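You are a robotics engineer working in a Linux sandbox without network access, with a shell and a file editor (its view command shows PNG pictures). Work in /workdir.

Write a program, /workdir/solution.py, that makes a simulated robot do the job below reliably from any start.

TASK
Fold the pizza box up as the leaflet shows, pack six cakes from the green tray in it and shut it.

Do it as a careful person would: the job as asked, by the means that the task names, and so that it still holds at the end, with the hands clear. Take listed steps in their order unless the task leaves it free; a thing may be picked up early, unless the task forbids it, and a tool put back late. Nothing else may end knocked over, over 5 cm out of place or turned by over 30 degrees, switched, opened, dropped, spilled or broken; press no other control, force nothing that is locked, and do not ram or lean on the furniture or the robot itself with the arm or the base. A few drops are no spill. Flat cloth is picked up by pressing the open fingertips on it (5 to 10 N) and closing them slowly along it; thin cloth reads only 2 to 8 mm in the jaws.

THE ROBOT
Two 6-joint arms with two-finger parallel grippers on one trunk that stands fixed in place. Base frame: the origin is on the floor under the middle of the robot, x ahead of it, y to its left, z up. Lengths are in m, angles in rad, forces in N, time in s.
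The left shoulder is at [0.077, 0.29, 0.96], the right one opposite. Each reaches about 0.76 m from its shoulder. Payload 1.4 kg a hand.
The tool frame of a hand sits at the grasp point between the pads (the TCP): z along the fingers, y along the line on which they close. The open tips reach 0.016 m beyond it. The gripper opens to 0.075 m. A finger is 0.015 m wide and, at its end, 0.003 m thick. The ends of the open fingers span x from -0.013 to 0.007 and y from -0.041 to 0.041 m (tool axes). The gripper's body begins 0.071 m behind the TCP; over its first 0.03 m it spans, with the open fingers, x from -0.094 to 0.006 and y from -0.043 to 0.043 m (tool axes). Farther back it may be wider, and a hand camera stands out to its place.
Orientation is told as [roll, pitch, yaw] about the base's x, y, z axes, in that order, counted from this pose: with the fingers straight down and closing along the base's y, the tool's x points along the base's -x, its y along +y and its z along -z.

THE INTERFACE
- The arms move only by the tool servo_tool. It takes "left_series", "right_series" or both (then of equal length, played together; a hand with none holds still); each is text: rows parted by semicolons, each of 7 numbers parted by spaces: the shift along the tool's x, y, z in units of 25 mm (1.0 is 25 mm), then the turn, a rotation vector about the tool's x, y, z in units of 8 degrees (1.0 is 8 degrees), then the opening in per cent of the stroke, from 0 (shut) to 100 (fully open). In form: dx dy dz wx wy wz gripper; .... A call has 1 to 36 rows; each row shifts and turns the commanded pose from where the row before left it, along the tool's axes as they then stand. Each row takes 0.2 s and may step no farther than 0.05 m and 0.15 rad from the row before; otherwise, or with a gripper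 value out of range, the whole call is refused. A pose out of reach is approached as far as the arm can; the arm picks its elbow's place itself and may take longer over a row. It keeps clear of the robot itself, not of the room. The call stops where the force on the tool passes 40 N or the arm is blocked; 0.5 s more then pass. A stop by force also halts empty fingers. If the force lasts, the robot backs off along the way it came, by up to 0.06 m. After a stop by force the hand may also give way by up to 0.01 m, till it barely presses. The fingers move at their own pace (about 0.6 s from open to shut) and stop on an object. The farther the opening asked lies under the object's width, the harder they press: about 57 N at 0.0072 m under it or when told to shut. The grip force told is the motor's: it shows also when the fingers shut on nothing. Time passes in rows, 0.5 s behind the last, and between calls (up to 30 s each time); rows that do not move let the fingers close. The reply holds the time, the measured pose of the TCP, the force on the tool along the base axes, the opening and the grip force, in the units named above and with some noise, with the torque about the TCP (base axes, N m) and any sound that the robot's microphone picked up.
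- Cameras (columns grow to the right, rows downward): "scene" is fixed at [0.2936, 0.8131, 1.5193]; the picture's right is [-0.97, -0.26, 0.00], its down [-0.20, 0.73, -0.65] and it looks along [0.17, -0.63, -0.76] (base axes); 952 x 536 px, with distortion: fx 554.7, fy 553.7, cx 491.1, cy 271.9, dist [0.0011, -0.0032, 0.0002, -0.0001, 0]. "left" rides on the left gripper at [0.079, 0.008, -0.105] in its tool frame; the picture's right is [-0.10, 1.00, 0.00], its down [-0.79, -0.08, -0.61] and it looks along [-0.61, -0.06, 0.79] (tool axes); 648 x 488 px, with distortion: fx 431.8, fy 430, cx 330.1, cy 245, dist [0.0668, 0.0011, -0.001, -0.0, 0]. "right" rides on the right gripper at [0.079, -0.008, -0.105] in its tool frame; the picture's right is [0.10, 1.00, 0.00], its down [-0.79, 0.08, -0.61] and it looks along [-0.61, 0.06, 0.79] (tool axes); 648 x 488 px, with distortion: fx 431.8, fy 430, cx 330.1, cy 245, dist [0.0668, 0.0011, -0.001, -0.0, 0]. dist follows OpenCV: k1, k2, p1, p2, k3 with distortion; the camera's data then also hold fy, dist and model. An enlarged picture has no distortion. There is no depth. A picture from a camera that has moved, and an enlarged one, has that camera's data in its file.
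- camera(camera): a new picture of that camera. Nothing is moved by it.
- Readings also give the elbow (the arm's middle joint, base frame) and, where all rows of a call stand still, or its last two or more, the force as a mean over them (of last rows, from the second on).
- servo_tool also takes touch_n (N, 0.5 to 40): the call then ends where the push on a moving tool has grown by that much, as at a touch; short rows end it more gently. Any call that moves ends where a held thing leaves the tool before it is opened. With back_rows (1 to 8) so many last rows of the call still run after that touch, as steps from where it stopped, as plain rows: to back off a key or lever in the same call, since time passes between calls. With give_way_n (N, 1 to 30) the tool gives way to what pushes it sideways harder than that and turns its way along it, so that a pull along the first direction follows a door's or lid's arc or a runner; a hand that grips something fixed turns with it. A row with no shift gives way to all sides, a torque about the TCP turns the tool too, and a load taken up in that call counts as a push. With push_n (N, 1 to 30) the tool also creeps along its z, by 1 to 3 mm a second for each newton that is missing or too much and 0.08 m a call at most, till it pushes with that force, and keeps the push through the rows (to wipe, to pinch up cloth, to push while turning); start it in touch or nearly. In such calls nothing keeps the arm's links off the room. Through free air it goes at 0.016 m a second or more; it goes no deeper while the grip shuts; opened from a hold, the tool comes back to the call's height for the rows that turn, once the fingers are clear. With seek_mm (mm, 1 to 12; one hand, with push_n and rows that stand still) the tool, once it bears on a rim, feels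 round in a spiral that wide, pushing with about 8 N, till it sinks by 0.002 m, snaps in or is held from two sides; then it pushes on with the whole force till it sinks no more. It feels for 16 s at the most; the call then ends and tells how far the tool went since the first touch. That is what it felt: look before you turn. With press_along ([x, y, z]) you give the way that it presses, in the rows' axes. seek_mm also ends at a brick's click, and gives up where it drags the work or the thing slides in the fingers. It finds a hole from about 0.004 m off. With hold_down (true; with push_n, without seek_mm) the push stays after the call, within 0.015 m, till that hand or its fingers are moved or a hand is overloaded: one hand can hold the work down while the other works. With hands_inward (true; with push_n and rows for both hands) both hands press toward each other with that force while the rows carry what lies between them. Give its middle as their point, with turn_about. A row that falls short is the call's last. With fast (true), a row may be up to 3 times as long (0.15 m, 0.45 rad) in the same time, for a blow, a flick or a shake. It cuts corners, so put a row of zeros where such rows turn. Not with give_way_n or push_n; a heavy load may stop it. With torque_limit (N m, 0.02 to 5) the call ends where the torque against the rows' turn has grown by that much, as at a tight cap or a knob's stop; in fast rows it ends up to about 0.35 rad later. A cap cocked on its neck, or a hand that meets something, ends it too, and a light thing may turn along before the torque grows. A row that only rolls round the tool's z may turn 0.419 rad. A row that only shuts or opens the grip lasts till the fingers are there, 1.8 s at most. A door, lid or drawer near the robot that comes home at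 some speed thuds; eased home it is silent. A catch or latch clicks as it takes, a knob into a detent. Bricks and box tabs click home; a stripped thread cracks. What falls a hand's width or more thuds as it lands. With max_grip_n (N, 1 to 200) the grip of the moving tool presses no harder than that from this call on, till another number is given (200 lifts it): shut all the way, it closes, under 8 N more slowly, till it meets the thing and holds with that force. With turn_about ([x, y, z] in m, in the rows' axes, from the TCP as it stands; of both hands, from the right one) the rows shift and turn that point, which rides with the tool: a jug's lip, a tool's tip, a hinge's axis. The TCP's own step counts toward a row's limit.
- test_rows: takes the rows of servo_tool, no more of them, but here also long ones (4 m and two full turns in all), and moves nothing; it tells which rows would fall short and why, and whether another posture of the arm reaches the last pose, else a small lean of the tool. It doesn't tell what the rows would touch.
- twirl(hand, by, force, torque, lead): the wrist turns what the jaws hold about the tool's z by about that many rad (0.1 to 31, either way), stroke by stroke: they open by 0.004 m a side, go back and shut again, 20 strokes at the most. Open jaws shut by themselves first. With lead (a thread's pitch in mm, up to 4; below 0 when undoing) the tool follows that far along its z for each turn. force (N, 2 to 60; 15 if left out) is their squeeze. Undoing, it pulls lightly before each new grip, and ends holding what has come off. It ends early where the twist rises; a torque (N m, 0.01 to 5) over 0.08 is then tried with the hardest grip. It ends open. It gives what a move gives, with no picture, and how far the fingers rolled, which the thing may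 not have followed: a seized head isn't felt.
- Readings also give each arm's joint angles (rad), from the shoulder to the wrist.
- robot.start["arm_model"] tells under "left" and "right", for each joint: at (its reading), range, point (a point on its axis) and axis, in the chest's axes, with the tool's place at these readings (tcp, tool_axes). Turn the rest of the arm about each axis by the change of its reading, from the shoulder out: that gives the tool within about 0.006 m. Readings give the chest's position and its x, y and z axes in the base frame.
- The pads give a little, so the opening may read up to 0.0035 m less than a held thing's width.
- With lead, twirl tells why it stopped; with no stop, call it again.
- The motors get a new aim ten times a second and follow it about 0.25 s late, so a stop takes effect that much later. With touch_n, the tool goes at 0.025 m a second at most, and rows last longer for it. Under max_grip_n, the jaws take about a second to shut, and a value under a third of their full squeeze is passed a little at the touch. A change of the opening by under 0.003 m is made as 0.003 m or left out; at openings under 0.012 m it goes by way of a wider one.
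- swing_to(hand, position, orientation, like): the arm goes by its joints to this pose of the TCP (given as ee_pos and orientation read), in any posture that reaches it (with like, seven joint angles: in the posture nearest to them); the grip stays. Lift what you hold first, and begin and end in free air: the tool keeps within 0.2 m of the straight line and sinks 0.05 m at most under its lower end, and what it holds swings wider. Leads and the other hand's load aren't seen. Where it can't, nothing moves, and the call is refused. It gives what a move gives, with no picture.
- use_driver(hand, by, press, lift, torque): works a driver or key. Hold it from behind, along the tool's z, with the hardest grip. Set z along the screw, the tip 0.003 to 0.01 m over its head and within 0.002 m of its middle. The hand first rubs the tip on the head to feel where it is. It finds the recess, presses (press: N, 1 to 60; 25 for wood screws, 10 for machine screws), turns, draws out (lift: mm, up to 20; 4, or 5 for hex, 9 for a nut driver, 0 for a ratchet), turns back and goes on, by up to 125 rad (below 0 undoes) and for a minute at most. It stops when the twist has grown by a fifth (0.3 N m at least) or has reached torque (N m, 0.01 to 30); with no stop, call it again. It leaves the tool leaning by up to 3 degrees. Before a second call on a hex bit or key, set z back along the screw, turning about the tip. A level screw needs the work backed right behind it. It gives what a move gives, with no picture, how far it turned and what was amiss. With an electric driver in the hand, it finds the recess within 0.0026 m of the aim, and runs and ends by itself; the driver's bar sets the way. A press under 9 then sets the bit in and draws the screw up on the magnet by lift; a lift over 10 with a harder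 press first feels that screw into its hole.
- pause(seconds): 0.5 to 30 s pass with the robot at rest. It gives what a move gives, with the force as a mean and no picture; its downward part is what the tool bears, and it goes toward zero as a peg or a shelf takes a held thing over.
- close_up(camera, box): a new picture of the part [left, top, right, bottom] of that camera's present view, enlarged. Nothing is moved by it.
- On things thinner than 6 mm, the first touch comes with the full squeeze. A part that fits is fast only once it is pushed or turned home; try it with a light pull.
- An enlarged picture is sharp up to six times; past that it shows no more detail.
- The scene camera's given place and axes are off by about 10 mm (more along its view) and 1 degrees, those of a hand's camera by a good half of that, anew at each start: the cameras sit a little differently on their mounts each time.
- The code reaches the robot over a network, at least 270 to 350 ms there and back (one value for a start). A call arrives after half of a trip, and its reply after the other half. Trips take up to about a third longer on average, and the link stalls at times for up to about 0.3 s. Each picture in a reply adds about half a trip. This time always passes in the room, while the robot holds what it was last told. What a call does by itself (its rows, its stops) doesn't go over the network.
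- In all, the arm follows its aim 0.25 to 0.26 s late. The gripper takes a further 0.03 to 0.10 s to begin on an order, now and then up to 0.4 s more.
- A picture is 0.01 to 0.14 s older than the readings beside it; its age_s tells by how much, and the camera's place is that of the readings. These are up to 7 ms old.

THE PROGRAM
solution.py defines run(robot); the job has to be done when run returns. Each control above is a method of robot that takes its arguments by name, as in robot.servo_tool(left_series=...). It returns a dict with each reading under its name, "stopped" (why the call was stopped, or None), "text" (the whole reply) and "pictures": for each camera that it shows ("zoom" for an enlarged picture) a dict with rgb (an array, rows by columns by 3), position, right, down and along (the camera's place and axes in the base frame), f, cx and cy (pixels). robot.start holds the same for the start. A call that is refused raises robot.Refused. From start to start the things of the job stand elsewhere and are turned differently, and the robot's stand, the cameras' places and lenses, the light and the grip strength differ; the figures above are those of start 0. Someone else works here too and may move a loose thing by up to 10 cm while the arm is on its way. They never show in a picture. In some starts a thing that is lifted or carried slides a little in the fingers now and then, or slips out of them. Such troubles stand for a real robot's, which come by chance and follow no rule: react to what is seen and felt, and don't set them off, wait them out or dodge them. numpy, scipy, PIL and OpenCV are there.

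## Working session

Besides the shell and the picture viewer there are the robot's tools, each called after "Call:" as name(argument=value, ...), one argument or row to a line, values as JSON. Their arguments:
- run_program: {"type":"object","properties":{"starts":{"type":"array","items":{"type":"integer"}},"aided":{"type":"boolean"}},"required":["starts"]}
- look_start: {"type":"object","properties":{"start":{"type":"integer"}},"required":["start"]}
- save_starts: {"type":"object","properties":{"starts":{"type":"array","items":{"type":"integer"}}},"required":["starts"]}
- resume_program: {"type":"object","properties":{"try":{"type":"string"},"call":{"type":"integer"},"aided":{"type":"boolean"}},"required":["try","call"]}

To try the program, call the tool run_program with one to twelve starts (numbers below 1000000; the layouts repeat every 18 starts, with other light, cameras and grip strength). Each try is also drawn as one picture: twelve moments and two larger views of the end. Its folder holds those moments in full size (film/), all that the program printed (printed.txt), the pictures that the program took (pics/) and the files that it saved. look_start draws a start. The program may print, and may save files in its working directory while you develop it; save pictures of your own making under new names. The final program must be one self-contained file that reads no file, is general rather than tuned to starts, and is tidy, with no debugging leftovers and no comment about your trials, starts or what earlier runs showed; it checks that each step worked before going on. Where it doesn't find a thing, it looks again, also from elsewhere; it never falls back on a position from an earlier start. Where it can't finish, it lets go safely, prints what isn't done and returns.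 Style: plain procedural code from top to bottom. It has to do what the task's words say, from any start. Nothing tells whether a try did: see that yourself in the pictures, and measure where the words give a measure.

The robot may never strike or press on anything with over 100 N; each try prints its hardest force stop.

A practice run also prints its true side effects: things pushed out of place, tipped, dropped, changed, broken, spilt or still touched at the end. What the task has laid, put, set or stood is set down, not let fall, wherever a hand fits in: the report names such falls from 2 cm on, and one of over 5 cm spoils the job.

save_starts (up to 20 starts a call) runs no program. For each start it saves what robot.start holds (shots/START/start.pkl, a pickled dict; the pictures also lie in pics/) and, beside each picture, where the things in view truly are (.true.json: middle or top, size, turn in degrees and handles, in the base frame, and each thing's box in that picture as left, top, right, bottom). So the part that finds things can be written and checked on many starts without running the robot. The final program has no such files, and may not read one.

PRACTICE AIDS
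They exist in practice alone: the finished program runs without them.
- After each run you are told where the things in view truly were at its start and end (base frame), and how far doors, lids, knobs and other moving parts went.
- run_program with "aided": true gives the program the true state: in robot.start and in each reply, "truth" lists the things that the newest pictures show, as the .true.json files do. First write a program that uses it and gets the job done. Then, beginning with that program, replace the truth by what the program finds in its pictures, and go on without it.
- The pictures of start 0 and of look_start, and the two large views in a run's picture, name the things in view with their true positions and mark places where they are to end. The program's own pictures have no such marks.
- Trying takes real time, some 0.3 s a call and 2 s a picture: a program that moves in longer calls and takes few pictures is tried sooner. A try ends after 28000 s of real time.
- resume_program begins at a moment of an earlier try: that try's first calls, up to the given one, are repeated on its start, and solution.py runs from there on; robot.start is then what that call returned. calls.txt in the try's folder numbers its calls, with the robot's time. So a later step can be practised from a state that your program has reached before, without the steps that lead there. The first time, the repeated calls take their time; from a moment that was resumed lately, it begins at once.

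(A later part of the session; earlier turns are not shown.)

```bash
cd /workdir; sed -n 1,400p dev/two.py
```

```text
SPRINGBACK = [0, 13, 17, 29, 40, 54, 71, 102, 119, 144, 160], [0, 0, 3, 10, 16, 24, 34, 51, 63, 79, 94]
CREASE_MOMENT = 1.3
ROLL = 35


def springs_back(name, peak):
    believe(name, max(angle_of(name), np.interp(peak, *SPRINGBACK)))


def lifted(hand, height=0.075):
    aim = pose(*S['aim', hand][:3])
    return raised(hand, aim, max(height, aim[0][2] - TABLE + 0.04))


def lift(hand, height=0.075):
    make_room(hand, lifted(hand, height))
    go(hand, pose(*S['aim', hand][:3]), lifted(hand, height))


def let_go():
    play({hand: through(hand, [pose(*S['aim', hand][:3])]) for hand in HANDS})
    play({hand: through(hand, [lifted(hand)]) for hand in HANDS})


def hovering(hand, aim, distance=0.08):
    return eased(hand, pose(aim[0] - aim[1][:, 2] * distance, *aim[1:3]))


def hardest(hand, aim, direction, most=18.0):
    """The hardest push this way that the soft arm gives at this pose without taking itself for blocked."""
    (a, A, *_), (b, B, *_) = (strained(hand, pose(*aim[:3], unit(direction) * force)) for force in (0, 10))
    return unit(direction) * min(most, 1.0 / np.linalg.norm(b - a), 3.6 / Rotation.from_matrix(A.T @ B).magnitude())


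def reach_merit(hand, *poses):
    return np.interp(margin(hand, *poses), [-1, 0.04, 0.2], [-2, 0, 0.05])


def room_merit(room, least, ample):
    """Room counts a little up to an ample measure, and heavily where it falls under the least."""
    return np.interp(room, [least - 0.1, least, ample], [-2, 0, 2.5 * (ample - least)])


def stances(hand, spots, against, angles={}):
    """Poses in which the shut fingers can press on the card at these spots, each with its merit."""
    frames, found = panel_frames(angles), []
    for spot in spots:
        point = on_box(*(*spot, 0.003)[:3])
        out = outward(hand, point)
        for back, sideways, roll in itertools.product((-15, 0, 15, 28, 40), (-30, -15, 0, 15, 30), range(-100, 101, 40)):
            aim = pose(point, rot(cross(out, UP), back) @ rot(out, sideways) @ rot(UP, roll) @ facing(-out))
            if point[0] > S['edge'] + 0.012 and (reach := margin(hand, aim)) > 0.05:
                balls = spheres(hand, aim)
                if (room := off_card(balls[2:], frames)) > 0.004 and (height := (balls[14:, 2] - balls[14:, 3]).min() - TABLE) > 0.025:
                    aim = pose(*aim[:3], against + hardest(hand, aim, -UP))
                    room = min(room, 0.015) + min(height, 0.05)
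                    found.append((min(reach, 0.25) * 0.15 - np.hypot(back, sideways) * 0.0002 + 2 * room - 0.003 * aim[3][2]
                                  + room_merit(leeway(hand, aim), 0.01, 0.025), aim))
    return [stance for stance in found if stance[0] > 0]


def team_up(works, spots, against=np.zeros(3), angles={}):
    """The best pair of a work, given as (hand, merit, poses, particulars), and a hold for the other hand."""
    pairs, frames = [], panel_frames()
    for hand in {work[0] for work in works}:
        holder = other(hand)
        holds = [(merit, aim, claimed(holder, raised(holder, aim, 0.075)), taken(holder, aim)) for merit, aim in stances(holder, spots, against, angles)]
        rated = [(merit + reach_merit(hand, *poses) + 3 * min(off_card(spheres(hand, poses[1])[8:], frames), 0.012), poses, how)
                 for worker, merit, poses, how in works if worker == hand and holds]
        for merit, poses, how in sorted(rated, key=lambda work: -work[0])[:14]:
            waiting, busy = claimed(hand, poses[0]), np.vstack([taken(hand, p) for p in poses])
            merit += room_merit(min(leeway(hand, p) for p in poses), 0.008, 0.022)
            for worth, aim, over, down in holds:
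                spin = max(abs(cross(p[0] - aim[0], p[3])[2]) for p in poses)
                room = room_merit(min(apart(over, waiting), apart(down, busy)), 0.028, 0.048)
                pairs.append((merit + worth + room - 0.2 * max(spin - 0.25, 0), hand, how, aim, poses))
    return best(pairs or [(-9, None, None, None, None)])


def press(hand, aim):
    go(hand, raised(hand, aim, aim[0][2] - TABLE + 0.015))
    go(hand, pose(*aim[:3]), pose(*aim[:3], UP * aim[3][2] * 0.7), aim, step=0.006)


def supposing(place, function, *arguments):
    """What the function would give with the box at this place."""
    now, X['box'] = X['box'], np.array(place, float)
    result = function(*arguments)
    X['box'] = now
    return result


def box_room(rest=(-0.025, 0.06)):
    """The room that the box leaves to the leaflet and the trunk and to the tray, and how far its point `rest` is in from the table's edge."""
    points = placed(RIM[::4], RIM_PANEL[::4])
    return np.array([off_room(np.c_[points, np.zeros(len(points))]), cdist(points[:, :2], S['tray'][:, :2]).min() - 0.06, on_box(*rest)[0] - S['edge']])


def best_place(ideal, *rest):
    """The place nearest to an ideal one (x, y, degrees) that has room for the box; its cost, and that of the present place."""
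    def cost(place):
        return abs(place - ideal) @ [1, 0.5, 0.15] + 3 * np.maximum(0.028 - supposing(place, box_room, *rest), 0).sum()

    ideal = np.multiply(ideal, [1, 1, np.pi / 180])
    place = np.array([ideal[0], max(ideal[1], S['tray'][:, 1].max() + 0.3), ideal[2]])
    for step in [0.03] * 6 + [0.01] * 4 + [0.004] * 3:
        place = min((place + np.multiply(way, [step, step, 3 * step]) for way in itertools.product((0, -1, 1), repeat=3)), key=cost)
    return place, cost(place), cost(X['box'])


def better_place(plan, merit):
    """A place nearby where the arms have more room for a plan that has this merit here, or None."""
    def cost(place):
        return 0.2 * abs(place - X['box']) @ [1, 1, 0.2] + np.interp(supposing(place, box_room).min(), [-0.1, 0.004, 0.02], [5, 0.06, 0])

    places = X['box'] + np.array(list(itertools.product(range(-4, 5), range(-2, 3), range(-3, 4)))) * [0.01, 0.03, 0.07]
    worth, found = merit + 0.05, None
    for place in sorted(places, key=cost)[:100] if merit < 0.25 else []:
        if (value := supposing(place, plan)[0] - cost(place)) > worth:
            worth, found = value, place
        if found is not None and worth > 0.33 - cost(place):
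            break
    return found


def get_ready(plan, movable=True):
    """Moves the box if the plan is cramped where it stands, brings both hands over their places and looks.
    Returns the working hand, the particulars of its work and the hold."""
    merit, hand, how, stance, poses = plan()
    for _ in range(2 * movable):
        if (place := better_place(plan, merit)) is None:
            break
        note('SHIFT %.2f' % merit, np.round(X['box'] * [1000, 1000, 57.3]), np.round(place * [1000, 1000, 57.3]))  #D
        shift(place)
        merit, hand, how, stance, poses = plan()
    if hand is None:
        raise Trouble('no arm reaches there')
    plan_info(hand, how, stance, poses, merit)  #D
    travel(hand, poses[0])
    travel(other(hand), raised(other(hand), stance, max(0.075, stance[0][2] - TABLE + 0.03)))
    look(*HANDS)
    return hand, how, stance


def shift(place):
    (carry if angle_of('inner wall') > 60 else drag)(place)
    inspect()


def drag(place):
    """Both hands press on the card and slide it to this place (x, y, turn); where the soft arms lag, they are sent farther."""
    origin, change = box_frame()[0], place - X['box']

    def path(hand, aim):
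        points = [origin + k * change * [1, 1, 0] + turned(UP * change[2] * k) @ (aim[0] - origin) for k in np.linspace(0, 1, 16)]
        pull = (points[-1] - points[0]) / max(np.linalg.norm(points[-1] - points[0]), 0.03)
        return [eased(hand, pose(point + 0.003 * pull, aim[1], 0, (0.5 * pull - UP) * 6), limit=24) for point in points]

    def spots(*vs):
        return [(u, v) for u in (-0.04, 0.02, 0.06) for v in vs if supposing(place, on_box, u, v)[0] > S['edge'] + 0.02][:2 * len(vs)]

    works = [('left', merit, [raised('left', aim, 0.075), *path('left', aim)[::15]], aim) for merit, aim in stances('left', spots(0.16), np.zeros(3))]
    _, *aims = get_ready(lambda: team_up(works, spots(-0.02, -0.11)), False)
    for hand, aim in zip(HANDS, aims):
        press(hand, pose(*aim[:3], -UP * 6))
    play({hand: (way := path(hand, aim)) + way[-1:] * 2 for hand, aim in zip(HANDS, aims)})
    for _ in range(4):
        lags = {hand: (S['aim', hand][0] - measured(hand)[0]) * [1, 1, 0] for hand in HANDS}
        show('dragged to %s' % np.round(place * [1000, 1000, 57.3]), HANDS)  #D
        if max(map(np.linalg.norm, lags.values())) < 0.006:
            break
        for hand, lag in lags.items():
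            S['trim', hand] = S['trim', hand] + lag * min(0.9, 0.018 / (np.linalg.norm(lag) + 1e-6))
        play({hand: [S['aim', hand]] * 3 for hand in HANDS})
    X['box'] = place
    S.update({('trim', hand): np.zeros(3) for hand in HANDS})
    play({hand: [pose(*S['aim', hand][:3], -UP * 4)] * 2 for hand in HANDS})
    let_go()


def section(name, place, sign, sideways, way=1):
    """An upright plane across a crease of the base: a point under the crease, the way outward, the axes of a tool that closes in it."""
    outline = PANELS[name][1]
    along = unit(outline[1] - outline[0])
    out = box_frame()[1] @ cross(UP, along) * way
    R = rot(out, sideways) @ facing(sign * cross(out, UP))
    return on_box(*((outline[0] + outline[1]) / 2 + np.abs(along) * place)[:2], max(-0.006 * R[2, 0], 0.01 * R[2, 0])), out, R


def finger(plane, s, z, push=0.0, down=0.0, gap=0.07, lean=4.0, which=1):
    """The pose that has the outer fingertip (or the inner one) at s beyond the crease and z over the table, and pushes inward and down."""
    point, out, R = plane
    T = rot(cross(UP, out), lean)
    return pose(point + out * s + UP * z - which * T @ out * gap / 2, T @ R, gap, -out * push - UP * down)


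def fingertip(hand, plane, which=1):
    """Where that fingertip has got to in the plane."""
    point, out, _ = plane
    tip, R = measured(hand)
    tip = tip - FLEX * S['aim', hand][3][:3] + which * R[:, 1] * np.sign(R[:, 1] @ out) * S['reply'][hand + '_grip_width'] / 2
    return np.array([out, UP]) @ (tip - point)


def catch_path(plane, width, force, resistance, top, n=23):
    """Carries an edge up by friction till the crease has given way."""
    path = []
    for a in np.radians(top) * np.linspace(0, 1, n) ** 1.35:
        along, across = force * np.cos(a), resistance * min(1, 0.12 + a / 0.24)
        path.append(finger(plane, width * np.cos(a), width * np.sin(a), along * np.cos(a) + across * np.sin(a), along * np.sin(a) - across * np.cos(a)))
    return path


def feel_table(hand, plane, s):
    """Sets the outer finger on the table and returns the plane with the height that it felt."""
    go(hand, finger(plane, s, 0.015))
    go(hand, finger(plane, s, 0), finger(plane, s, 0, 0, 4), step=0.006, wait=1)
    info('table', hand, plane)  #D
    return plane[0] + UP * np.clip(fingertip(hand, plane)[1], -0.003, 0.008), *plane[1:]


def awkwardness(plane, width, place, sign, sideways, way=1):
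    """A flap is best taken in its middle, with the hand upright, and not just at the table's edge."""
    return -0.001 * abs(sideways) - 0.1 * abs(place) - 3 * max(0.025 - abs((plane[0] + plane[1] * width)[0] - S['edge'] - 0.005), 0)


def catch_edge(name, width, way, force, top, spots, onward=lambda plane: [], angles={}):
    """Lifts the edge that lies this far from a crease, outward or across the base, while the other hand holds the card down beyond it."""
    resistance = CREASE_MOMENT * np.linalg.norm(np.diff(PANELS[name][1][:2], axis=0)) / width + 0.2

    def plan():
        works = []
        for hand, *how in itertools.product(HANDS, (-0.045, -0.015, 0.015), (-1, 1), range(-36, 37, 6), [way]):
            plane = section(name, *how)
            poses = [eased(hand, finger(plane, width + 0.01, 0.08)), *catch_path(plane, width, force, resistance, top, 3), *onward(plane)[::-5]]
            works.append((hand, awkwardness(plane, width, *how), poses, how))
        return team_up(works, spots, plane[1] * force * 0.45, angles)

    hand, how, stance = get_ready(plan)
    press(other(hand), stance)
    point, out, R = plane = feel_table(hand, section(name, *how), width + 0.01)
    go(hand, finger(plane, width, 0, 3, 2), finger(plane, width, 0, force, 2), step=0.005, wait=2)
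    info('edge', hand, plane)  #D
    plane = point + out * np.clip(fingertip(hand, plane)[0] - width, -0.006, 0.006), out, R
    path = catch_path(plane, width, force, resistance, top)
    play({hand: path})
    info('carried', hand, plane)  #D
    return hand, plane, path


def break_side(where):
    """Breaks a side's crease: one hand holds that side flat, the other lifts the opposite edge of the blank."""
    name, width, sign = where + ' side', 0.2539, 1 if where == 'far' else -1
    hand, plane, path = catch_edge(name, width, -1, 6, 33, [(sign * 0.119, v) for v in (-0.06, -0.035, -0.01, 0.015)])
    s, z = fingertip(hand, plane)
    if np.hypot(s, z) > width - 0.013:
        springs_back(name, np.degrees(np.arctan2(z, s)))
        play({hand: path[-2:4:-2] + [finger(plane, width + 0.012, 0.012)]})
    note('broken r%.0f' % (np.hypot(s, z) * 1000))  #D
    let_go()


def sweep_pose(plane, width, angle, resistance):
    """Holds a flap at this angle: up to upright with the finger's face behind its edge, from there with the tip on its back."""
    a = np.radians(angle)
    depth = np.interp(angle, [90, 130], [0.014, 0.009])
    if angle <= 90:
        push = resistance * np.interp(angle, [20, 90], [1.6, 1])
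        return finger(plane, width * np.cos(a) + 0.001, max(0.002, width * np.sin(a) - depth), push, (push * np.sin(a) - resistance) * np.cos(a),
                      np.interp(angle, [50, 90], [0.07, 0.03]))
    radius, force = width - depth, resistance * width / (width - depth)
    return finger(plane, radius * np.cos(a) + HALF_CARD * np.sin(a), HALF_CARD + radius * np.sin(a) - HALF_CARD * np.cos(a),
                  force * np.sin(a), -force * np.cos(a), 0.03)


def last_push(hand, plane, width, peak, resistance):
    """A side that is to stay upright has to be pressed hard against its stop."""
    aim = sweep_pose(plane, width, peak, resistance)
    return pose(*aim[:3], hardest(hand, aim, -0.42 * plane[1] - UP, 15.0)) if peak > 130 else aim


def raise_flap(name, width, peak, places, spots):
    """Raises a flap of the base whose edge is off the table while the other hand holds the base down."""
    resistance = CREASE_MOMENT * np.linalg.norm(np.diff(PANELS[name][1][:2], axis=0)) / width

    def plan():
        works = []
        for hand, *how in itertools.product(HANDS, places, (-1, 1), range(-42, 43, 6)):
            plane = section(name, *how)
            poses = [eased(hand, finger(plane, width + 0.01, 0.08)), finger(plane, 0.02, width + 0.035, gap=0.04),
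                     *(sweep_pose(plane, width, a, resistance) for a in (10, 50, 90)), last_push(hand, plane, width, peak, resistance)]
            works.append((hand, awkwardness(plane, width, *how), poses, how))
        return team_up(works, spots, plane[1] * resistance * 0.7)

    hand, how, stance = get_ready(plan)
    press(other(hand), stance)
    now = angle_of(name)
    plane = feel_table(hand, section(name, *how), width * np.cos(np.radians(now)) + 0.01)
    go(hand, *(sweep_pose(plane, width, a, resistance * min(1, 0.1 + (a - now) / 25)) for a in np.linspace(now, min(peak - 6, 138), 24)),
       last_push(hand, plane, width, peak, resistance), step=0.02, wait=3)
    for _ in range(4):
        if peak > 130 and fingertip(hand, plane)[1] > 0.0245:
            info('dwell', hand, plane)  #D
            go(hand, S['aim', hand], wait=2)
    s, z = fingertip(hand, plane)
    reached = np.degrees(np.arctan2(z - HALF_CARD, s) - HALF_CARD / width)
    info('reached %.0f F%.0f' % (reached, np.linalg.norm(S['aim', hand][3])), hand, plane)  #D
    springs_back(name, reached)
    now = angle_of(name)
    go(hand, *(sweep_pose(plane, width, a, resistance * k) for a, k in zip(np.linspace(reached, min(now, 90), 6), np.linspace(1, 0, 6))),
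       finger(plane, width * np.cos(np.radians(now)) + 0.014, width * np.sin(np.radians(now)) - 0.008, gap=0.04))
    info('off', hand, plane)  #D
    let_go()


def fold_side(where):
    sign = 1 if where == 'near' else -1
    raise_flap(where + ' side', 0.0509, 148, (-0.045, -0.015, 0.015), [(sign * u, v) for u in (0.055,) for v in (-0.06, -0.035, -0.01, 0.015)])


def grasping(hand, name, point, R, gap, angles):
    """The pose of a hand that holds a panel by its faces; point and axes are told for the flat blank."""
    turns, shifts = panel_frames(angles)
    k = NAMES.index(name)
    return eased(hand, pose(turns[k] @ point + shifts[k], turns[k] @ R, gap), limit=10)


def along_knots(knots, n):
    return [[np.interp(k, np.arange(len(knots)), column) for column in zip(*knots)] for k in np.linspace(0, len(knots) - 1, n)]


def wall_grip(how, gap=0.0, force=0.0):
    """The right hand's pose on the double front wall."""
    u, sign, lean = how
    B = box_frame()[1]
    return pose(on_box(u, -0.078, 0.027), rot(B[:, 1], -lean) @ facing(sign * B[:, 0]), gap, -UP * force, -B[:, 0] * force * 0.015)


def wall_grips():
    """The ways to grip the front wall where it now stands, with the merit of each and the room that it takes up."""
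    found = {}
    for how in itertools.product((-0.06, -0.02, 0.02, 0.06), (-1, 1), range(0, 41, 10)):
        aim = wall_grip(how, 0, 8)
        reach = margin('right', aim, hovering('right', aim, 0.05))
        if reach > 0.04 and aim[0][0] > S['edge'] + 0.012:
            room = min(leeway('right', aim), leeway('right', hovering('right', wall_grip(how, 0.05))))
            found[how] = np.interp(reach, [0.04, 0.15], [0, 0.02]) + room_merit(room, 0.012, 0.022) - 0.0002 * how[2], taken('right', aim)
    return found


def take_box(how):
    """The right hand grips the front wall."""
    travel('right', hovering('right', wall_grip(how, 0.05), 0.08))
    look('right')
    settle('right', hovering('right', wall_grip(how, 0.05), 0.04))
    go('right', wall_grip(how, 0.05), step=0.012, wait=1)
    go('right', wall_grip(how), wait=4)
    show('taken %s' % (how,), ['right'])  #D
    if MOCK: return  #D
    if not 0.004 < S['reply']['right_grip_width'] < 0.02:
        raise Trouble('the front wall is not in the fingers')


def move_box(how, place):
    steps = along_knots([X['box'], place], 2 + int(np.linalg.norm((place - X['box']) * [40, 40, 9])))
    go('right', *(supposing(step, wall_grip, how, 0, 1) for step in steps))
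    X['box'] = place
    go('right', wall_grip(how, 0, 8), wait=1)
    show('moved to %s' % np.round(place * [1000, 1000, 57.3]), ['right'])  #D


def leave_box(how):
    go('right', wall_grip(how), wall_grip(how, 0.035), wait=2)
    go('right', hovering('right', S['aim', 'right'], 0.07))


def carry(place):
    """Moves the formed box to this place."""
    here, there = wall_grips(), supposing(place, wall_grips)
    how = best((here[how][0] + there[how][0] - 0.1 * abs(how[0]), how) for how in here if how in there)[1]
    take_box(how)
    move_box(how, place)
    leave_box(how)


def tab_path(name, point, R, ahead, peak, lid, n):
    """The left hand comes to a panel, takes it by its faces and turns it in to `peak`, while it leans the lid to that angle."""
    outline, now = PANELS[name][1], angle_of(name)
    point = np.array([*point, HALF_CARD]) + R[:, 0] * 0.004
    first = grasping('left', name, point, rot(outline[1] - outline[0], ahead) @ R, 0.055 if outline[0, 1] > 0.1 else 0.035, {})
    bends = (dict(zip((name, 'lid'), (np.interp(k, [0, 1], [now + max(ahead, 0), peak]), np.interp(k, [0, 0.5], [angle_of('lid'), lid])))) for k in np.linspace(0, 1, n))
    return [hovering('left', first, 0.06), first, *(grasping('left', name, point, R, 0, angles) for angles in bends)]


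def tab_works(name, point, directions, peak, lids):
    """The ways to bend a panel with the fingers in one of these directions, the first of which are the better."""
    works = []
    for (rank, into), sign, ahead, lid in itertools.product(enumerate(directions), (-1, 1), (0, -12, 12), lids):
```

```bash
cd /workdir; sed -n 400,770p dev/two.py
```

```text
    for (rank, into), sign, ahead, lid in itertools.product(enumerate(directions), (-1, 1), (0, -12, 12), lids):
        R = np.array([cross(sign * UP, into), sign * UP, into]).T
        if 'wing' not in name or R[0, 0] * point[0] < 0:
            how = name, point, R, ahead, peak, lid
            works.append(('left', -0.0005 * abs(ahead) - 0.008 * rank - 0.0004 * abs(lid - angle_of('lid')), tab_path(*how, 5), how))
    return works


def bend_tab(how):
    """Bends the panel and holds it a while, so that its crease takes the set."""
    name, point, R, _, peak, lid = how
    hand, poses = 'left', tab_path(*how, 21)
    settle(hand, hovering(hand, poses[1], 0.03))
    go(hand, poses[1], step=0.01, wait=1)
    go(hand, poses[2], wait=4)
    show('grip', [hand])  #D
    go(hand, *poses[3:], turn=0.14, wait=1)
    S['robot'].pause(seconds=12)
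    peep('peak', hand)  #D
    believe(name, 0.59 * (peak - 5))
    poses = [grasping(hand, name, np.array([*point, HALF_CARD]) + R[:, 0] * 0.004, R, 0, {name: angle, 'lid': lid}) for angle in np.linspace(peak, angle_of(name) + 8, 10)]
    go(hand, *poses, turn=0.14)
    go(hand, pose(*poses[-1][:2], 0.04), wait=2)
    go(hand, hovering(hand, S['aim', hand], 0.05 if name.endswith('ear') else 0.09))
    lift(hand)


def fold_ear(where, end):
    """The left hand bends an ear in while the right one presses on the box: on the flat front wall, or on top of the finished one."""
    u = 1 if where == 'far' else -1
    if end == 'front':
        v, tilts, peak, spots = -0.116, (0, 12, -12, 24), 140, [(-u * 0.07, -0.17), (-u * 0.03, -0.17)]
    else:
        v, tilts, peak, spots = 0.118, (-12, 0, 12), 156, [(x, -0.077, 0.055) for x in (-0.08, -0.04, 0.04, 0.08)] + [(-0.06, -0.04), (0.06, -0.04)]
    directions = [rot(UP, u * tilt) @ [-u, 0, 0] for tilt in tilts]
    _, how, stance = get_ready(lambda: team_up(tab_works(f'{where} {end} ear', (u * 0.127, v), directions, peak, [0]), spots))
    press('right', stance)
    bend_tab(how)
    let_go()


def fold_held(name, point, directions, peak, lids, yaws):
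    """The right hand turns the box to where the left one can best bend this panel, and holds it there."""
    def options(cost):
        grips, found = wall_grips(), []
        works = [(merit + reach_merit('left', *poses), poses, how) for _, merit, poses, how in tab_works(name, point, directions, peak, lids)]
        for merit, poses, how in sorted(works, key=lambda work: -work[0])[:6]:
            busy = np.vstack([taken('left', p) for p in poses])
            merit += room_merit(min(leeway('left', p) for p in poses), 0.012, 0.028) + 3 * min(off_card(spheres('left', poses[1])[8:]), 0.012) - cost
            found += [(merit + worth + here[grip][0] + room_merit(apart(busy, holding), 0.035, 0.055), X['box'], grip, how)
                      for grip, (worth, holding) in grips.items() if grip in here]
        return found

    here = wall_grips()
    places = [best_place([x, 0.115, yaw])[:2] for yaw in yaws for x in (0.38, 0.41, 0.44)]
    merit, place, grip, how = best(option for place, cost in places for option in supposing(place, options, 0.2 * cost + 0.02 * abs(place[2] - X['box'][2])))
    take_box(grip)
    move_box(grip, place)
    plan_info('left', [*how[3:], np.degrees(np.arcsin(how[2][int(name.endswith('ear')), 2]))], S['aim', 'right'], tab_path(*how, 9), merit)  #D
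    inspect(hands=['left'])
    travel('left', tab_path(*how, 2)[0])
    look('left')
    bend_tab(how)
    leave_box(grip)


def fold_wing(where):
    u = 1 if where == 'far' else -1
    fold_held(where + ' wing', (u * 0.128, 0.25), [rot(UP, -u * tilt) @ [0, -1, 0] for tilt in (20, 14, 8, 2)], 157, angle_of('lid') + np.array([0, -15, 15]), (0, 15, 30, 45, 60))


def fold_lid_flap():
    fold_held('lid flap', (0.03, 0.305), [rot(UP, tilt) @ [0, -1, 0] for tilt in (0, 20, -20)], 118, np.array([65, 55, 45]) - angle_of('back wall'), (-15, 0, 15))


def tipping(hand, where, place, sign, tilt):
    """A hand takes a side by its faces and lifts the base about the front wall's crease."""
    u = 1 if where == 'far' else -1
    R = rot(UP, tilt) @ np.array([(0, -sign * u, 0), (0, 0, sign), (-u, 0, 0)]).T
    tip, R = grasping(hand, where + ' side', np.array([u * 0.132, place, HALF_CARD]), R, 0, {})[:2]
    point, out, _ = section('front wall', 0, 1, 0)
    turns = [(rot(cross(UP, out), a), min(1, a / 14)) for a in np.linspace(0, 40, 13)]
    return [pose(tip, R, 0.035)] + [eased(hand, pose(point + T @ (tip - point), T @ R, 0, T @ UP * 2.8 * k), limit=10) for T, k in turns]


def break_front():
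    """Breaks the front wall's crease: one hand holds that wall flat, the other lifts the base."""
    def plan():
        works = []
        for hand, *how in itertools.product(HANDS, ('near', 'far'), (0.025, 0.055), (-1, 1), (-30, -15, 0, 15, 30)):
            poses = tipping(hand, *how)
            works.append((hand, -0.0005 * abs(how[3]), [hovering(hand, poses[0], 0.06), *poses[::5], poses[-1]], how))
        return team_up(works, [(0, -0.099)])

    hand, how, stance = get_ready(plan)
    press(other(hand), stance)
    poses = tipping(hand, *how)
    go(hand, hovering(hand, poses[0], 0.04), poses[0], step=0.02, wait=1)
    go(hand, poses[1], wait=3)
    show('grip', [hand])  #D
    go(hand, *poses[1:], wait=2)
    show('tipped', [hand])  #D
    springs_back('front wall', 27)
    go(hand, *poses[-2:0:-1])
    go(hand, poses[0], wait=2)
    let_go()


def raise_front():
    raise_flap('front wall', 0.1065, 90, (-0.02, 0, 0.02), [(u, 0.025) for u in (-0.04, -0.015, 0.015, 0.04)])


def roll_pose(plane, wall, fold, moment, gap=0.03):
    """The inner finger holds the inner wall bent over by `fold` from the front wall, pressing as steeply as friction lets it."""
    w, f, radius = np.radians(wall), np.radians(wall + fold), 0.044
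    steep = f + np.radians(np.interp(fold, [0, 25, 80, 105], [0, 17, 17, 5]))
    return finger(plane, 0.051 * np.cos(w) + radius * np.cos(f) + 0.003 * np.sin(f), HALF_CARD + 0.051 * np.sin(w) + radius * np.sin(f) - HALF_CARD * np.cos(f),
                  moment / radius * np.sin(steep), -moment / radius * np.cos(steep), gap, np.interp(wall + fold, [110, 165], [10, -8]), -1)


def tuck_pose(plane, fold):
    """Bends the inner wall down by this angle with the inner finger while the outer one backs the front wall."""
    f = np.radians(fold)
    s = -0.004 - 0.037 * np.cos(f) - HALF_CARD * np.sin(f)
    return finger(plane, s, 0.0525 - 0.037 * np.sin(f) + HALF_CARD * np.cos(f), np.interp(fold, [0, 25, 50], [-1, -2, 0]), np.interp(fold, [0, 45, 80], [8.5, 6, 3]),
                  np.interp(fold, [25, 50], [0.016, 0.003]) - s, np.interp(fold, [0, 25], [-8, 0]), -1)


def roll_path(plane):
    """Breaks the wall top's crease against the ears, lets them spring back, and rolls the inner wall over them and down."""
    now, width = angle_of('front wall'), 0.1065
    path = [finger(plane, width * np.cos(np.radians(now)) + 0.022, width * np.sin(np.radians(now)) - 0.016, 0, 0, 0.03, 10, -1)]
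    for knots, n in [([(now + 5, 0, 0.02), (86, 5, 0.13)], 8), ([(88, 10, 0.18), (91, 27, 0.28), (90, 70, 0.29)], 12),
                     ([(88, 62, 0.2), (66, 36, 0.06)], 4), ([(70, 44, 0.1), (80, 72, 0.28), (80, 102, 0.36, 0.055)], 12)]:
        path += [roll_pose(plane, *knot) for knot in along_knots([(*knot, 0.03)[:4] for knot in knots], n)]
    return path + [tuck_pose(plane, fold) for fold in np.linspace(5, 80, 16)]


def roll_front():
    def plan():
        works = []
        for hand, *how in itertools.product(HANDS, (-0.03, 0, 0.03), (-1, 1), range(-48, 49, 6)):
            path = roll_path(section('front wall', *how))
            works.append((hand, -0.001 * abs(how[2]) - 0.1 * abs(how[0]), [raised(hand, path[0], 0.12)] + path[::9] + path[-1:], how))
        return team_up(works, [(u, v) for u in (-0.05, 0, 0.05) for v in (0.02, 0.04)], box_frame()[1][:, 1] * -2)

    hand, how, stance = get_ready(plan)
    plane = section('front wall', *how)
    press(other(hand), stance)
    if angle_of('front wall') < 82:
        path = roll_path(plane)
        go(hand, raised(hand, path[0], 0.12), path[0], wait=1)
        for i in range(1, len(path), 4):
            go(hand, *path[i:i + 4])
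            info('roll %.0f' % (S['reply'][hand + '_grip_width'] * 1000), hand, plane, -1)  #D
    else:
        go(hand, *(finger(plane, -0.0035, z, 0, 0, 0.04, 0, 0) for z in (0.09, 0.02)), step=0.015)
    for name in ('front wall', 'wall top', 'inner wall', 'near front ear', 'far front ear'):
        believe(name, 90)
    seat_tabs(hand, *how)


def seat_tabs(hand, place, sign, sideways):
    """One hand pinches the double wall and lets it slip while the other presses on its top, till the tabs click into their slots."""
    def pinching(place, sideways):
        return finger(section('front wall', place, sign, sideways), -0.0035, 0.015, 0, 2, 0.004, 0, 0)

    holder, options = other(hand), []
    holds = [(merit + 0.06 * abs(aim[1][:, 0] @ box_frame()[1][:, 1]), aim, np.vstack([taken(holder, p) for p in (aim, raised(holder, aim, 0.1))]))
             for merit, aim in stances(holder, [(u, -0.077, 0.055) for u in (-0.07, -0.045, 0.045, 0.07)], np.zeros(3))]
    for u, lean in itertools.product((-0.03, 0, 0.03), range(-42, 43, 6)):
        pinch = pinching(u, lean)
        busy = np.vstack([taken(hand, p) for p in (pinch, raised(hand, pinch, 0.075))])
        worth = reach_merit(hand, pinch) + room_merit(leeway(hand, pinch), 0.008, 0.022) - 0.3 * abs(u) - 0.3 * abs(u - place) - 0.001 * abs(lean - sideways)
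        options += [(worth + merit + room_merit(apart(balls, busy), 0.028, 0.045), aim, pinch) for merit, aim, balls in holds]
    _, stance, pinch = best(options)
    go(hand, pinching(place, sideways), wait=2)
    go(hand, pose(*pinching(place, sideways)[:2], 0.018), pose(*pinch[:2], 0.018), step=0.01)
    go(hand, pinch, wait=5)
    show('shut', [hand])  #D
    plan_info(hand, [], stance, [pinch], 0)  #D
    lift(holder, 0.08)
    travel(holder, raised(holder, stance, 0.08))
    press(holder, stance)
    for _ in range(4):
        go(hand, pinch, wait=3)
        go(hand, pose(*pinch[:2], 0.022, pinch[3][:3]), wait=4)
        show('slipped clicks %d' % S['clicks'])  #D
        if MOCK: S['clicks'] = 2  #D
        if S['clicks'] >= 2:
            break
    let_go()


def holding_lid(plane, wall, lid, gap=0.0, depth=0.065, pull=0.0, push=0.0):
    """Holds the lid by its faces from above, pulls along it and pushes across it; the plane is that of the lid's crease in the flat blank."""
    w, a, radius = np.radians(wall), np.radians(wall + lid), 0.1963 - depth
    return finger(plane, 0.051 * (np.cos(w) - 1) + radius * np.cos(a), HALF_CARD + 0.051 * np.sin(w) + radius * np.sin(a),
                  push * np.sin(a) - pull * np.cos(a), -push * np.cos(a) - pull * np.sin(a), gap, 90 - wall - lid, 0)


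def lid_pull(plane):
    """The lid's crease is the weaker one, so the back wall is raised by a pull along the lid."""
    return [holding_lid(plane, wall, 100 - 0.85 * wall, 0, 0.065, np.interp(wall, [10, 30, 70], [2, 4, 4.5]), np.interp(wall, [10, 70], [0.5, 2])) for wall in range(10, 71, 4)]


def raise_lid():
    width, resistance = 0.1963, 1.0
    hand, plane, _ = catch_edge('lid', width, 1, 7, 62, [(u, v) for u in (-0.07, -0.055, -0.04) for v in (0.005, 0.02)], lid_pull, {'back wall': 65, 'lid': 45})
    go(hand, eased(hand, finger(plane, 0.13, 0.19)), finger(plane, 0.21, 0.13), finger(plane, 0.21, 0.03))
    info('freed', hand, plane)  #D
    go(hand, *(sweep_pose(plane, width, a, resistance) for a in np.linspace(12, 112, 24)), step=0.015, wait=1)
    picture('right'); info('swept', hand, plane)  #D
    go(hand, holding_lid(plane, 8, 90, 0.03), step=0.012)
    path = lid_pull(plane)
    go(hand, holding_lid(plane, 8, 90), wait=4)
    picture('right'); info('grasped %.1f' % (S['reply'][hand + '_grip_width'] * 1000), hand, plane, 0)  #D
    go(hand, *path, wait=1)
    S['robot'].pause(seconds=10)
    peep('lid', 'right')  #D
    believe('back wall', 30)
    believe('lid', 53)
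    go(hand, holding_lid(plane, 50, 42), holding_lid(plane, 27, 54), step=0.012)
    go(hand, holding_lid(plane, 27, 54, 0.05), wait=2)
    go(hand, eased(hand, holding_lid(plane, 27, 54, 0.05, -0.025)))
    lift(other(hand))


def wall_planes():
    """Planes across the back wall's crease in which the left hand can lie nearly level behind it, each with its merit."""
    for place, sign, sideways in itertools.product((-0.03, 0, 0.03), (-1, 1), range(-30, 31, 6)):
        _, out, R = section('back wall', place, sign, sideways)
        plane = on_box(place, 0.0815), out, R
        poses = [straddle(plane, 22, 0, 0.1), straddle(plane, 45, 0), straddle(plane, 90, 8), straddle(plane, 90, 6, 0, 17)]
        yield min(margin('left', *poses), 0.2) - 0.002 * abs(sideways) - abs(place), plane


def straddle(plane, wall, force, behind=0.0, lean=None):
    """The open hand pushes the back wall with its lower finger, while its upper one is over the lid."""
    lean = lean or np.interp(wall, [22, 50], [67, 75])
    w, steep = np.radians([wall, min(wall + 15, 98)])
    s, z = 0.043 * np.cos(w) + 0.002 * np.sin(w) + behind, HALF_CARD + 0.043 * np.sin(w) - HALF_CARD * np.cos(w) + 0.3 * max(behind - 0.035, 0)
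    tip, R, *rest = finger(plane, s, z, force * np.sin(steep), -force * np.cos(steep), OPEN, lean)
    lower, T = plane[0] + plane[1] * s + UP * z, rot(R[:, 2], np.interp(lean, [32, 60], [ROLL, 0]))
    return lower + T @ (tip - lower), T @ R, *rest


def holding_cake(hand, bottom, turn, lean, gap=0.0, rise=0.0, force=0.0):
    """The pose at a cake that stands on this point; the fingers lean away from the shoulder, turned about the upright by `turn`."""
    way = rot(UP, turn) @ outward(hand, bottom)
    R = rot(cross(way, UP), lean) @ facing(-way)
    return pose(bottom + UP * (0.017 + rise) + R @ [0.003, 0, 0.008], R, gap, -UP * force)


def cake_grips(hand, bottom, others):
    """For each lean of the hand, the best turn at a cake's place, with its merit."""
    frames, found = panel_frames(), {}
    cakes = np.array([(*cake[:2], cake[2] + 0.01, 0.023) for cake in others] + [(0, 0, 9, 0)])
    for lean, turn in itertools.product(range(0, 37, 6), range(-90, 91, 15)):
        poses = [holding_cake(hand, bottom, turn, lean, 0.056, rise) for rise in (0, 0.08)]
        reach = margin(hand, *poses)
        if reach > 0.04:
            balls = spheres(hand, poses[0])
            room = min(off_card(balls[2:], frames), 0.008) + 0.5 * min(apart(balls, cakes), 0.006) + min(*(leeway(hand, p) for p in (poses[0], hovering(hand, poses[1], 0.03))), 0.02)
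            found[lean] = max(found.get(lean, (-9,)), (0.2 * min(reach, 0.15) + 8 * room - 0.0004 * lean - 0.00005 * abs(turn), turn))
    return found


def nearest_cake(point, within):
    cakes = [cake for cake in S['cakes'] if np.linalg.norm((cake - point)[:2]) < within]
    return min(cakes, key=lambda cake: np.linalg.norm(cake - point), default=None)


def free_slots():
    slots = [on_box(u, v, 0.003) for v in (0.034, -0.025) for u in (0.056, 0, -0.056)]
    return [slot for slot in slots if nearest_cake(slot, 0.013) is None]


def pack_cake():
    """Carries the cake that suits best to the next free place in the box. One that lies astray in the box comes first."""
    def others(cake):
        return [rest for rest in S['cakes'] if rest is not cake]

    slots, options = free_slots(), []
    placed_well = [nearest_cake(on_box(u, v), 0.013) for u in (0.056, 0, -0.056) for v in (0.034, -0.025)]
    loose = [cake for cake in S['cakes'] if all(cake is not good for good in placed_well)]
    for cake in [cake for cake in loose if np.linalg.norm(cake - on_box(0, 0)) < 0.11] or loose:
        slot = next((slot for slot in slots if all(np.linalg.norm(rest - slot) > 0.047 for rest in others(cake))), slots[0])
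        for hand in HANDS:
            here, there = cake_grips(hand, cake, others(cake)), cake_grips(hand, slot, others(cake))
            options += [(here[lean][0] + there[lean][0] + 0.08 * (hand == 'right') + 0.05 * cake[1], hand, cake, slot, lean, here[lean][1], there[lean][1])
                        for lean in here if lean in there]
    merit, hand, cake, slot, lean, first, second = best(options)
    note('cake', round(merit, 3), hand, np.round(cake[:2] * 1000), lean, first, second)  #D
    travel(hand, hovering(hand, holding_cake(hand, cake, first, lean, 0.066, 0.03), 0.07), wait=1)
    note_cakes(snap(hand))
    if (cake := nearest_cake(cake, 0.02)) is None:
        raise Trouble('the cake is not where it was')
    settle(hand, holding_cake(hand, cake, first, lean, 0.066, 0.035))
    go(hand, holding_cake(hand, cake, first, lean, 0.066), step=0.012, wait=1)
    go(hand, holding_cake(hand, cake, first, lean), max_grip_n=4)
    show('cake', [hand])  #D
    if MOCK: S['reply'][hand + '_grip_width'] = 0.04; S['mock cakes'] = others(cake) + [slot]  #D
    if not 0.03 < S['reply'][hand + '_grip_width'] < 0.052:
        raise Trouble('no cake is in the fingers')
    S['cakes'] = others(cake)
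    make_room(hand, holding_cake(hand, slot, second, lean, 0, 0.075))
    go(hand, holding_cake(hand, cake, first, lean, 0, 0.075), holding_cake(hand, slot, second, lean, 0, 0.075), carrying=True)
    settle(hand, holding_cake(hand, slot, second, lean, 0, 0.034), step=0.015, carrying=True)
    go(hand, holding_cake(hand, slot, second, lean), holding_cake(hand, slot, second, lean, 0, 0, 1), step=0.008, wait=1, carrying=True)
    show('set', [hand])  #D
    go(hand, holding_cake(hand, slot, second, lean, 0.054), wait=2)
    go(hand, holding_cake(hand, slot, second, lean, 0.054, 0.04), hovering(hand, holding_cake(hand, slot, second, lean, 0.054, 0.04), 0.07), step=0.02, wait=1, max_grip_n=200)
    note_cakes(snap(hand))


def shut_lid():
    """The left hand pushes the back wall upright and the lid half down, so that its wings slip in before the back ears.
    The right one backs the box meanwhile. Then its upper finger bends the flap till the lower one meets the front wall,
    and carries it down behind that wall; last it presses the lid home."""
    back = best(wall_planes())[1]
    fronts = [section('front wall', 0, sign, sideways) for sign in (-1, 1) for sideways in range(-30, 31, 6)]
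    front = max(fronts, key=lambda plane: min(margin('right', finger(plane, -0.04, 0.125, 0, 0, 0, 38), *(finger(plane, s, z, 0, 0, 0.036, 61) for s, z in ((0, 0.02), (0.025, 0.1)))), 0.2) - 0.2 * abs(plane[2][2, 0]))

    def poking(s, z, push=0.0, down=0.0):
        return finger(front, s, z, push, down, 0, 38)

    def tucking(s, z, push=0.0, down=0.0):
        return finger(front, s, z, push, down, 0.036, 61)

    def squeeze(shape, *knots):
        """Each knot has the right fingertip's place, its push inward and down, and the left hand's lean."""
        knots = along_knots(knots, 6 * len(knots) - 5) + [knots[-1]] * 2
        play({'right': [shape(*knot[:4]) for knot in knots], 'left': [straddle(back, 90, 0.5 + 0.9 * knot[2], 0, knot[4]) for knot in knots]})
        info('sq %s' % np.round(fingertip('left', back) * 1000), 'right', front)  #D

    travel('right', poking(0.03, 0.1))
    settle('right', poking(0.012, 0.03))
    now = max(22, angle_of('back wall'))
    travel('left', straddle(back, now, 0, 0.12, 58))
    settle('left', straddle(back, now, 0, 0.1))
    go('right', poking(0.002, 0.03), step=0.006)
    for knots in ([(now, 0, 0.1, 70), (now, 0, 0.05, 72), (now, 1, 0, 74)], [(now, 1, 0, 74), (70, 4.5, 0, 75), (90, 8, 0, 70)], [(90, 8, 0, 70), (90, 8, 0, 46)]):
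        knots = along_knots(knots, 12) + knots[-1:]
        play({'left': [straddle(back, *knot) for knot in knots], 'right': [poking(0.002, 0.03, max(knot[1] - 1, 0), 0.2 * knot[1]) for knot in knots]})
    S['robot'].pause(seconds=8)
    squeeze(poking, (0.002, 0.03, 7, 1.6, 46), (0.002, 0.03, 0, 0, 46))
    go('right', poking(0.045, 0.04), tucking(0.06, 0.1), step=0.015)
    go('left', straddle(back, 90, 0.5, 0, 42))
    settle('right', tucking(0.021, 0.097))
    peep('over', 'right')  #D
    knots = [(0.021, 0.097, 0, 0, 42), (0.021, 0.052, 0.5, 1, 42), (0.011, 0.044, 3.5, 2, 38), (0.002, 0.039, 7, 2, 32), (0.002, 0.019, 7, 4, 25), (0.012, 0.025, 0, 0, 25), (0.035, 0.04, 0, 0, 25)]
    for a, b in zip(knots, knots[1:]):
        squeeze(tucking, a, b)
    go('right', poking(0.025, 0.08), poking(0.01, 0.11), poking(-0.04, 0.105), step=0.02)
    go('left', straddle(back, 90, 0, 0.01, 50), straddle(back, 90, 0, 0.09, 55))
    settle('right', poking(-0.04, 0.09))
    peep('above', 'right')  #D
    for _ in range(3):
        go('right', poking(-0.04, 0.055, 0, 1.5), step=0.006, wait=1)
        peep('home', 'right')  #D
        if (high := fingertip('right', front)[1] - 0.055) < 0.003:
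            break
        S['trim', 'right'] = S['trim', 'right'] - UP * min(high, 0.008)
    S['robot'].pause(seconds=10)
    go('right', poking(-0.04, 0.06), poking(-0.02, 0.11), poking(0.08, 0.16), step=0.015)
    believe('back wall', 88)
    believe('lid', 90)
    believe('lid flap', 90)
```

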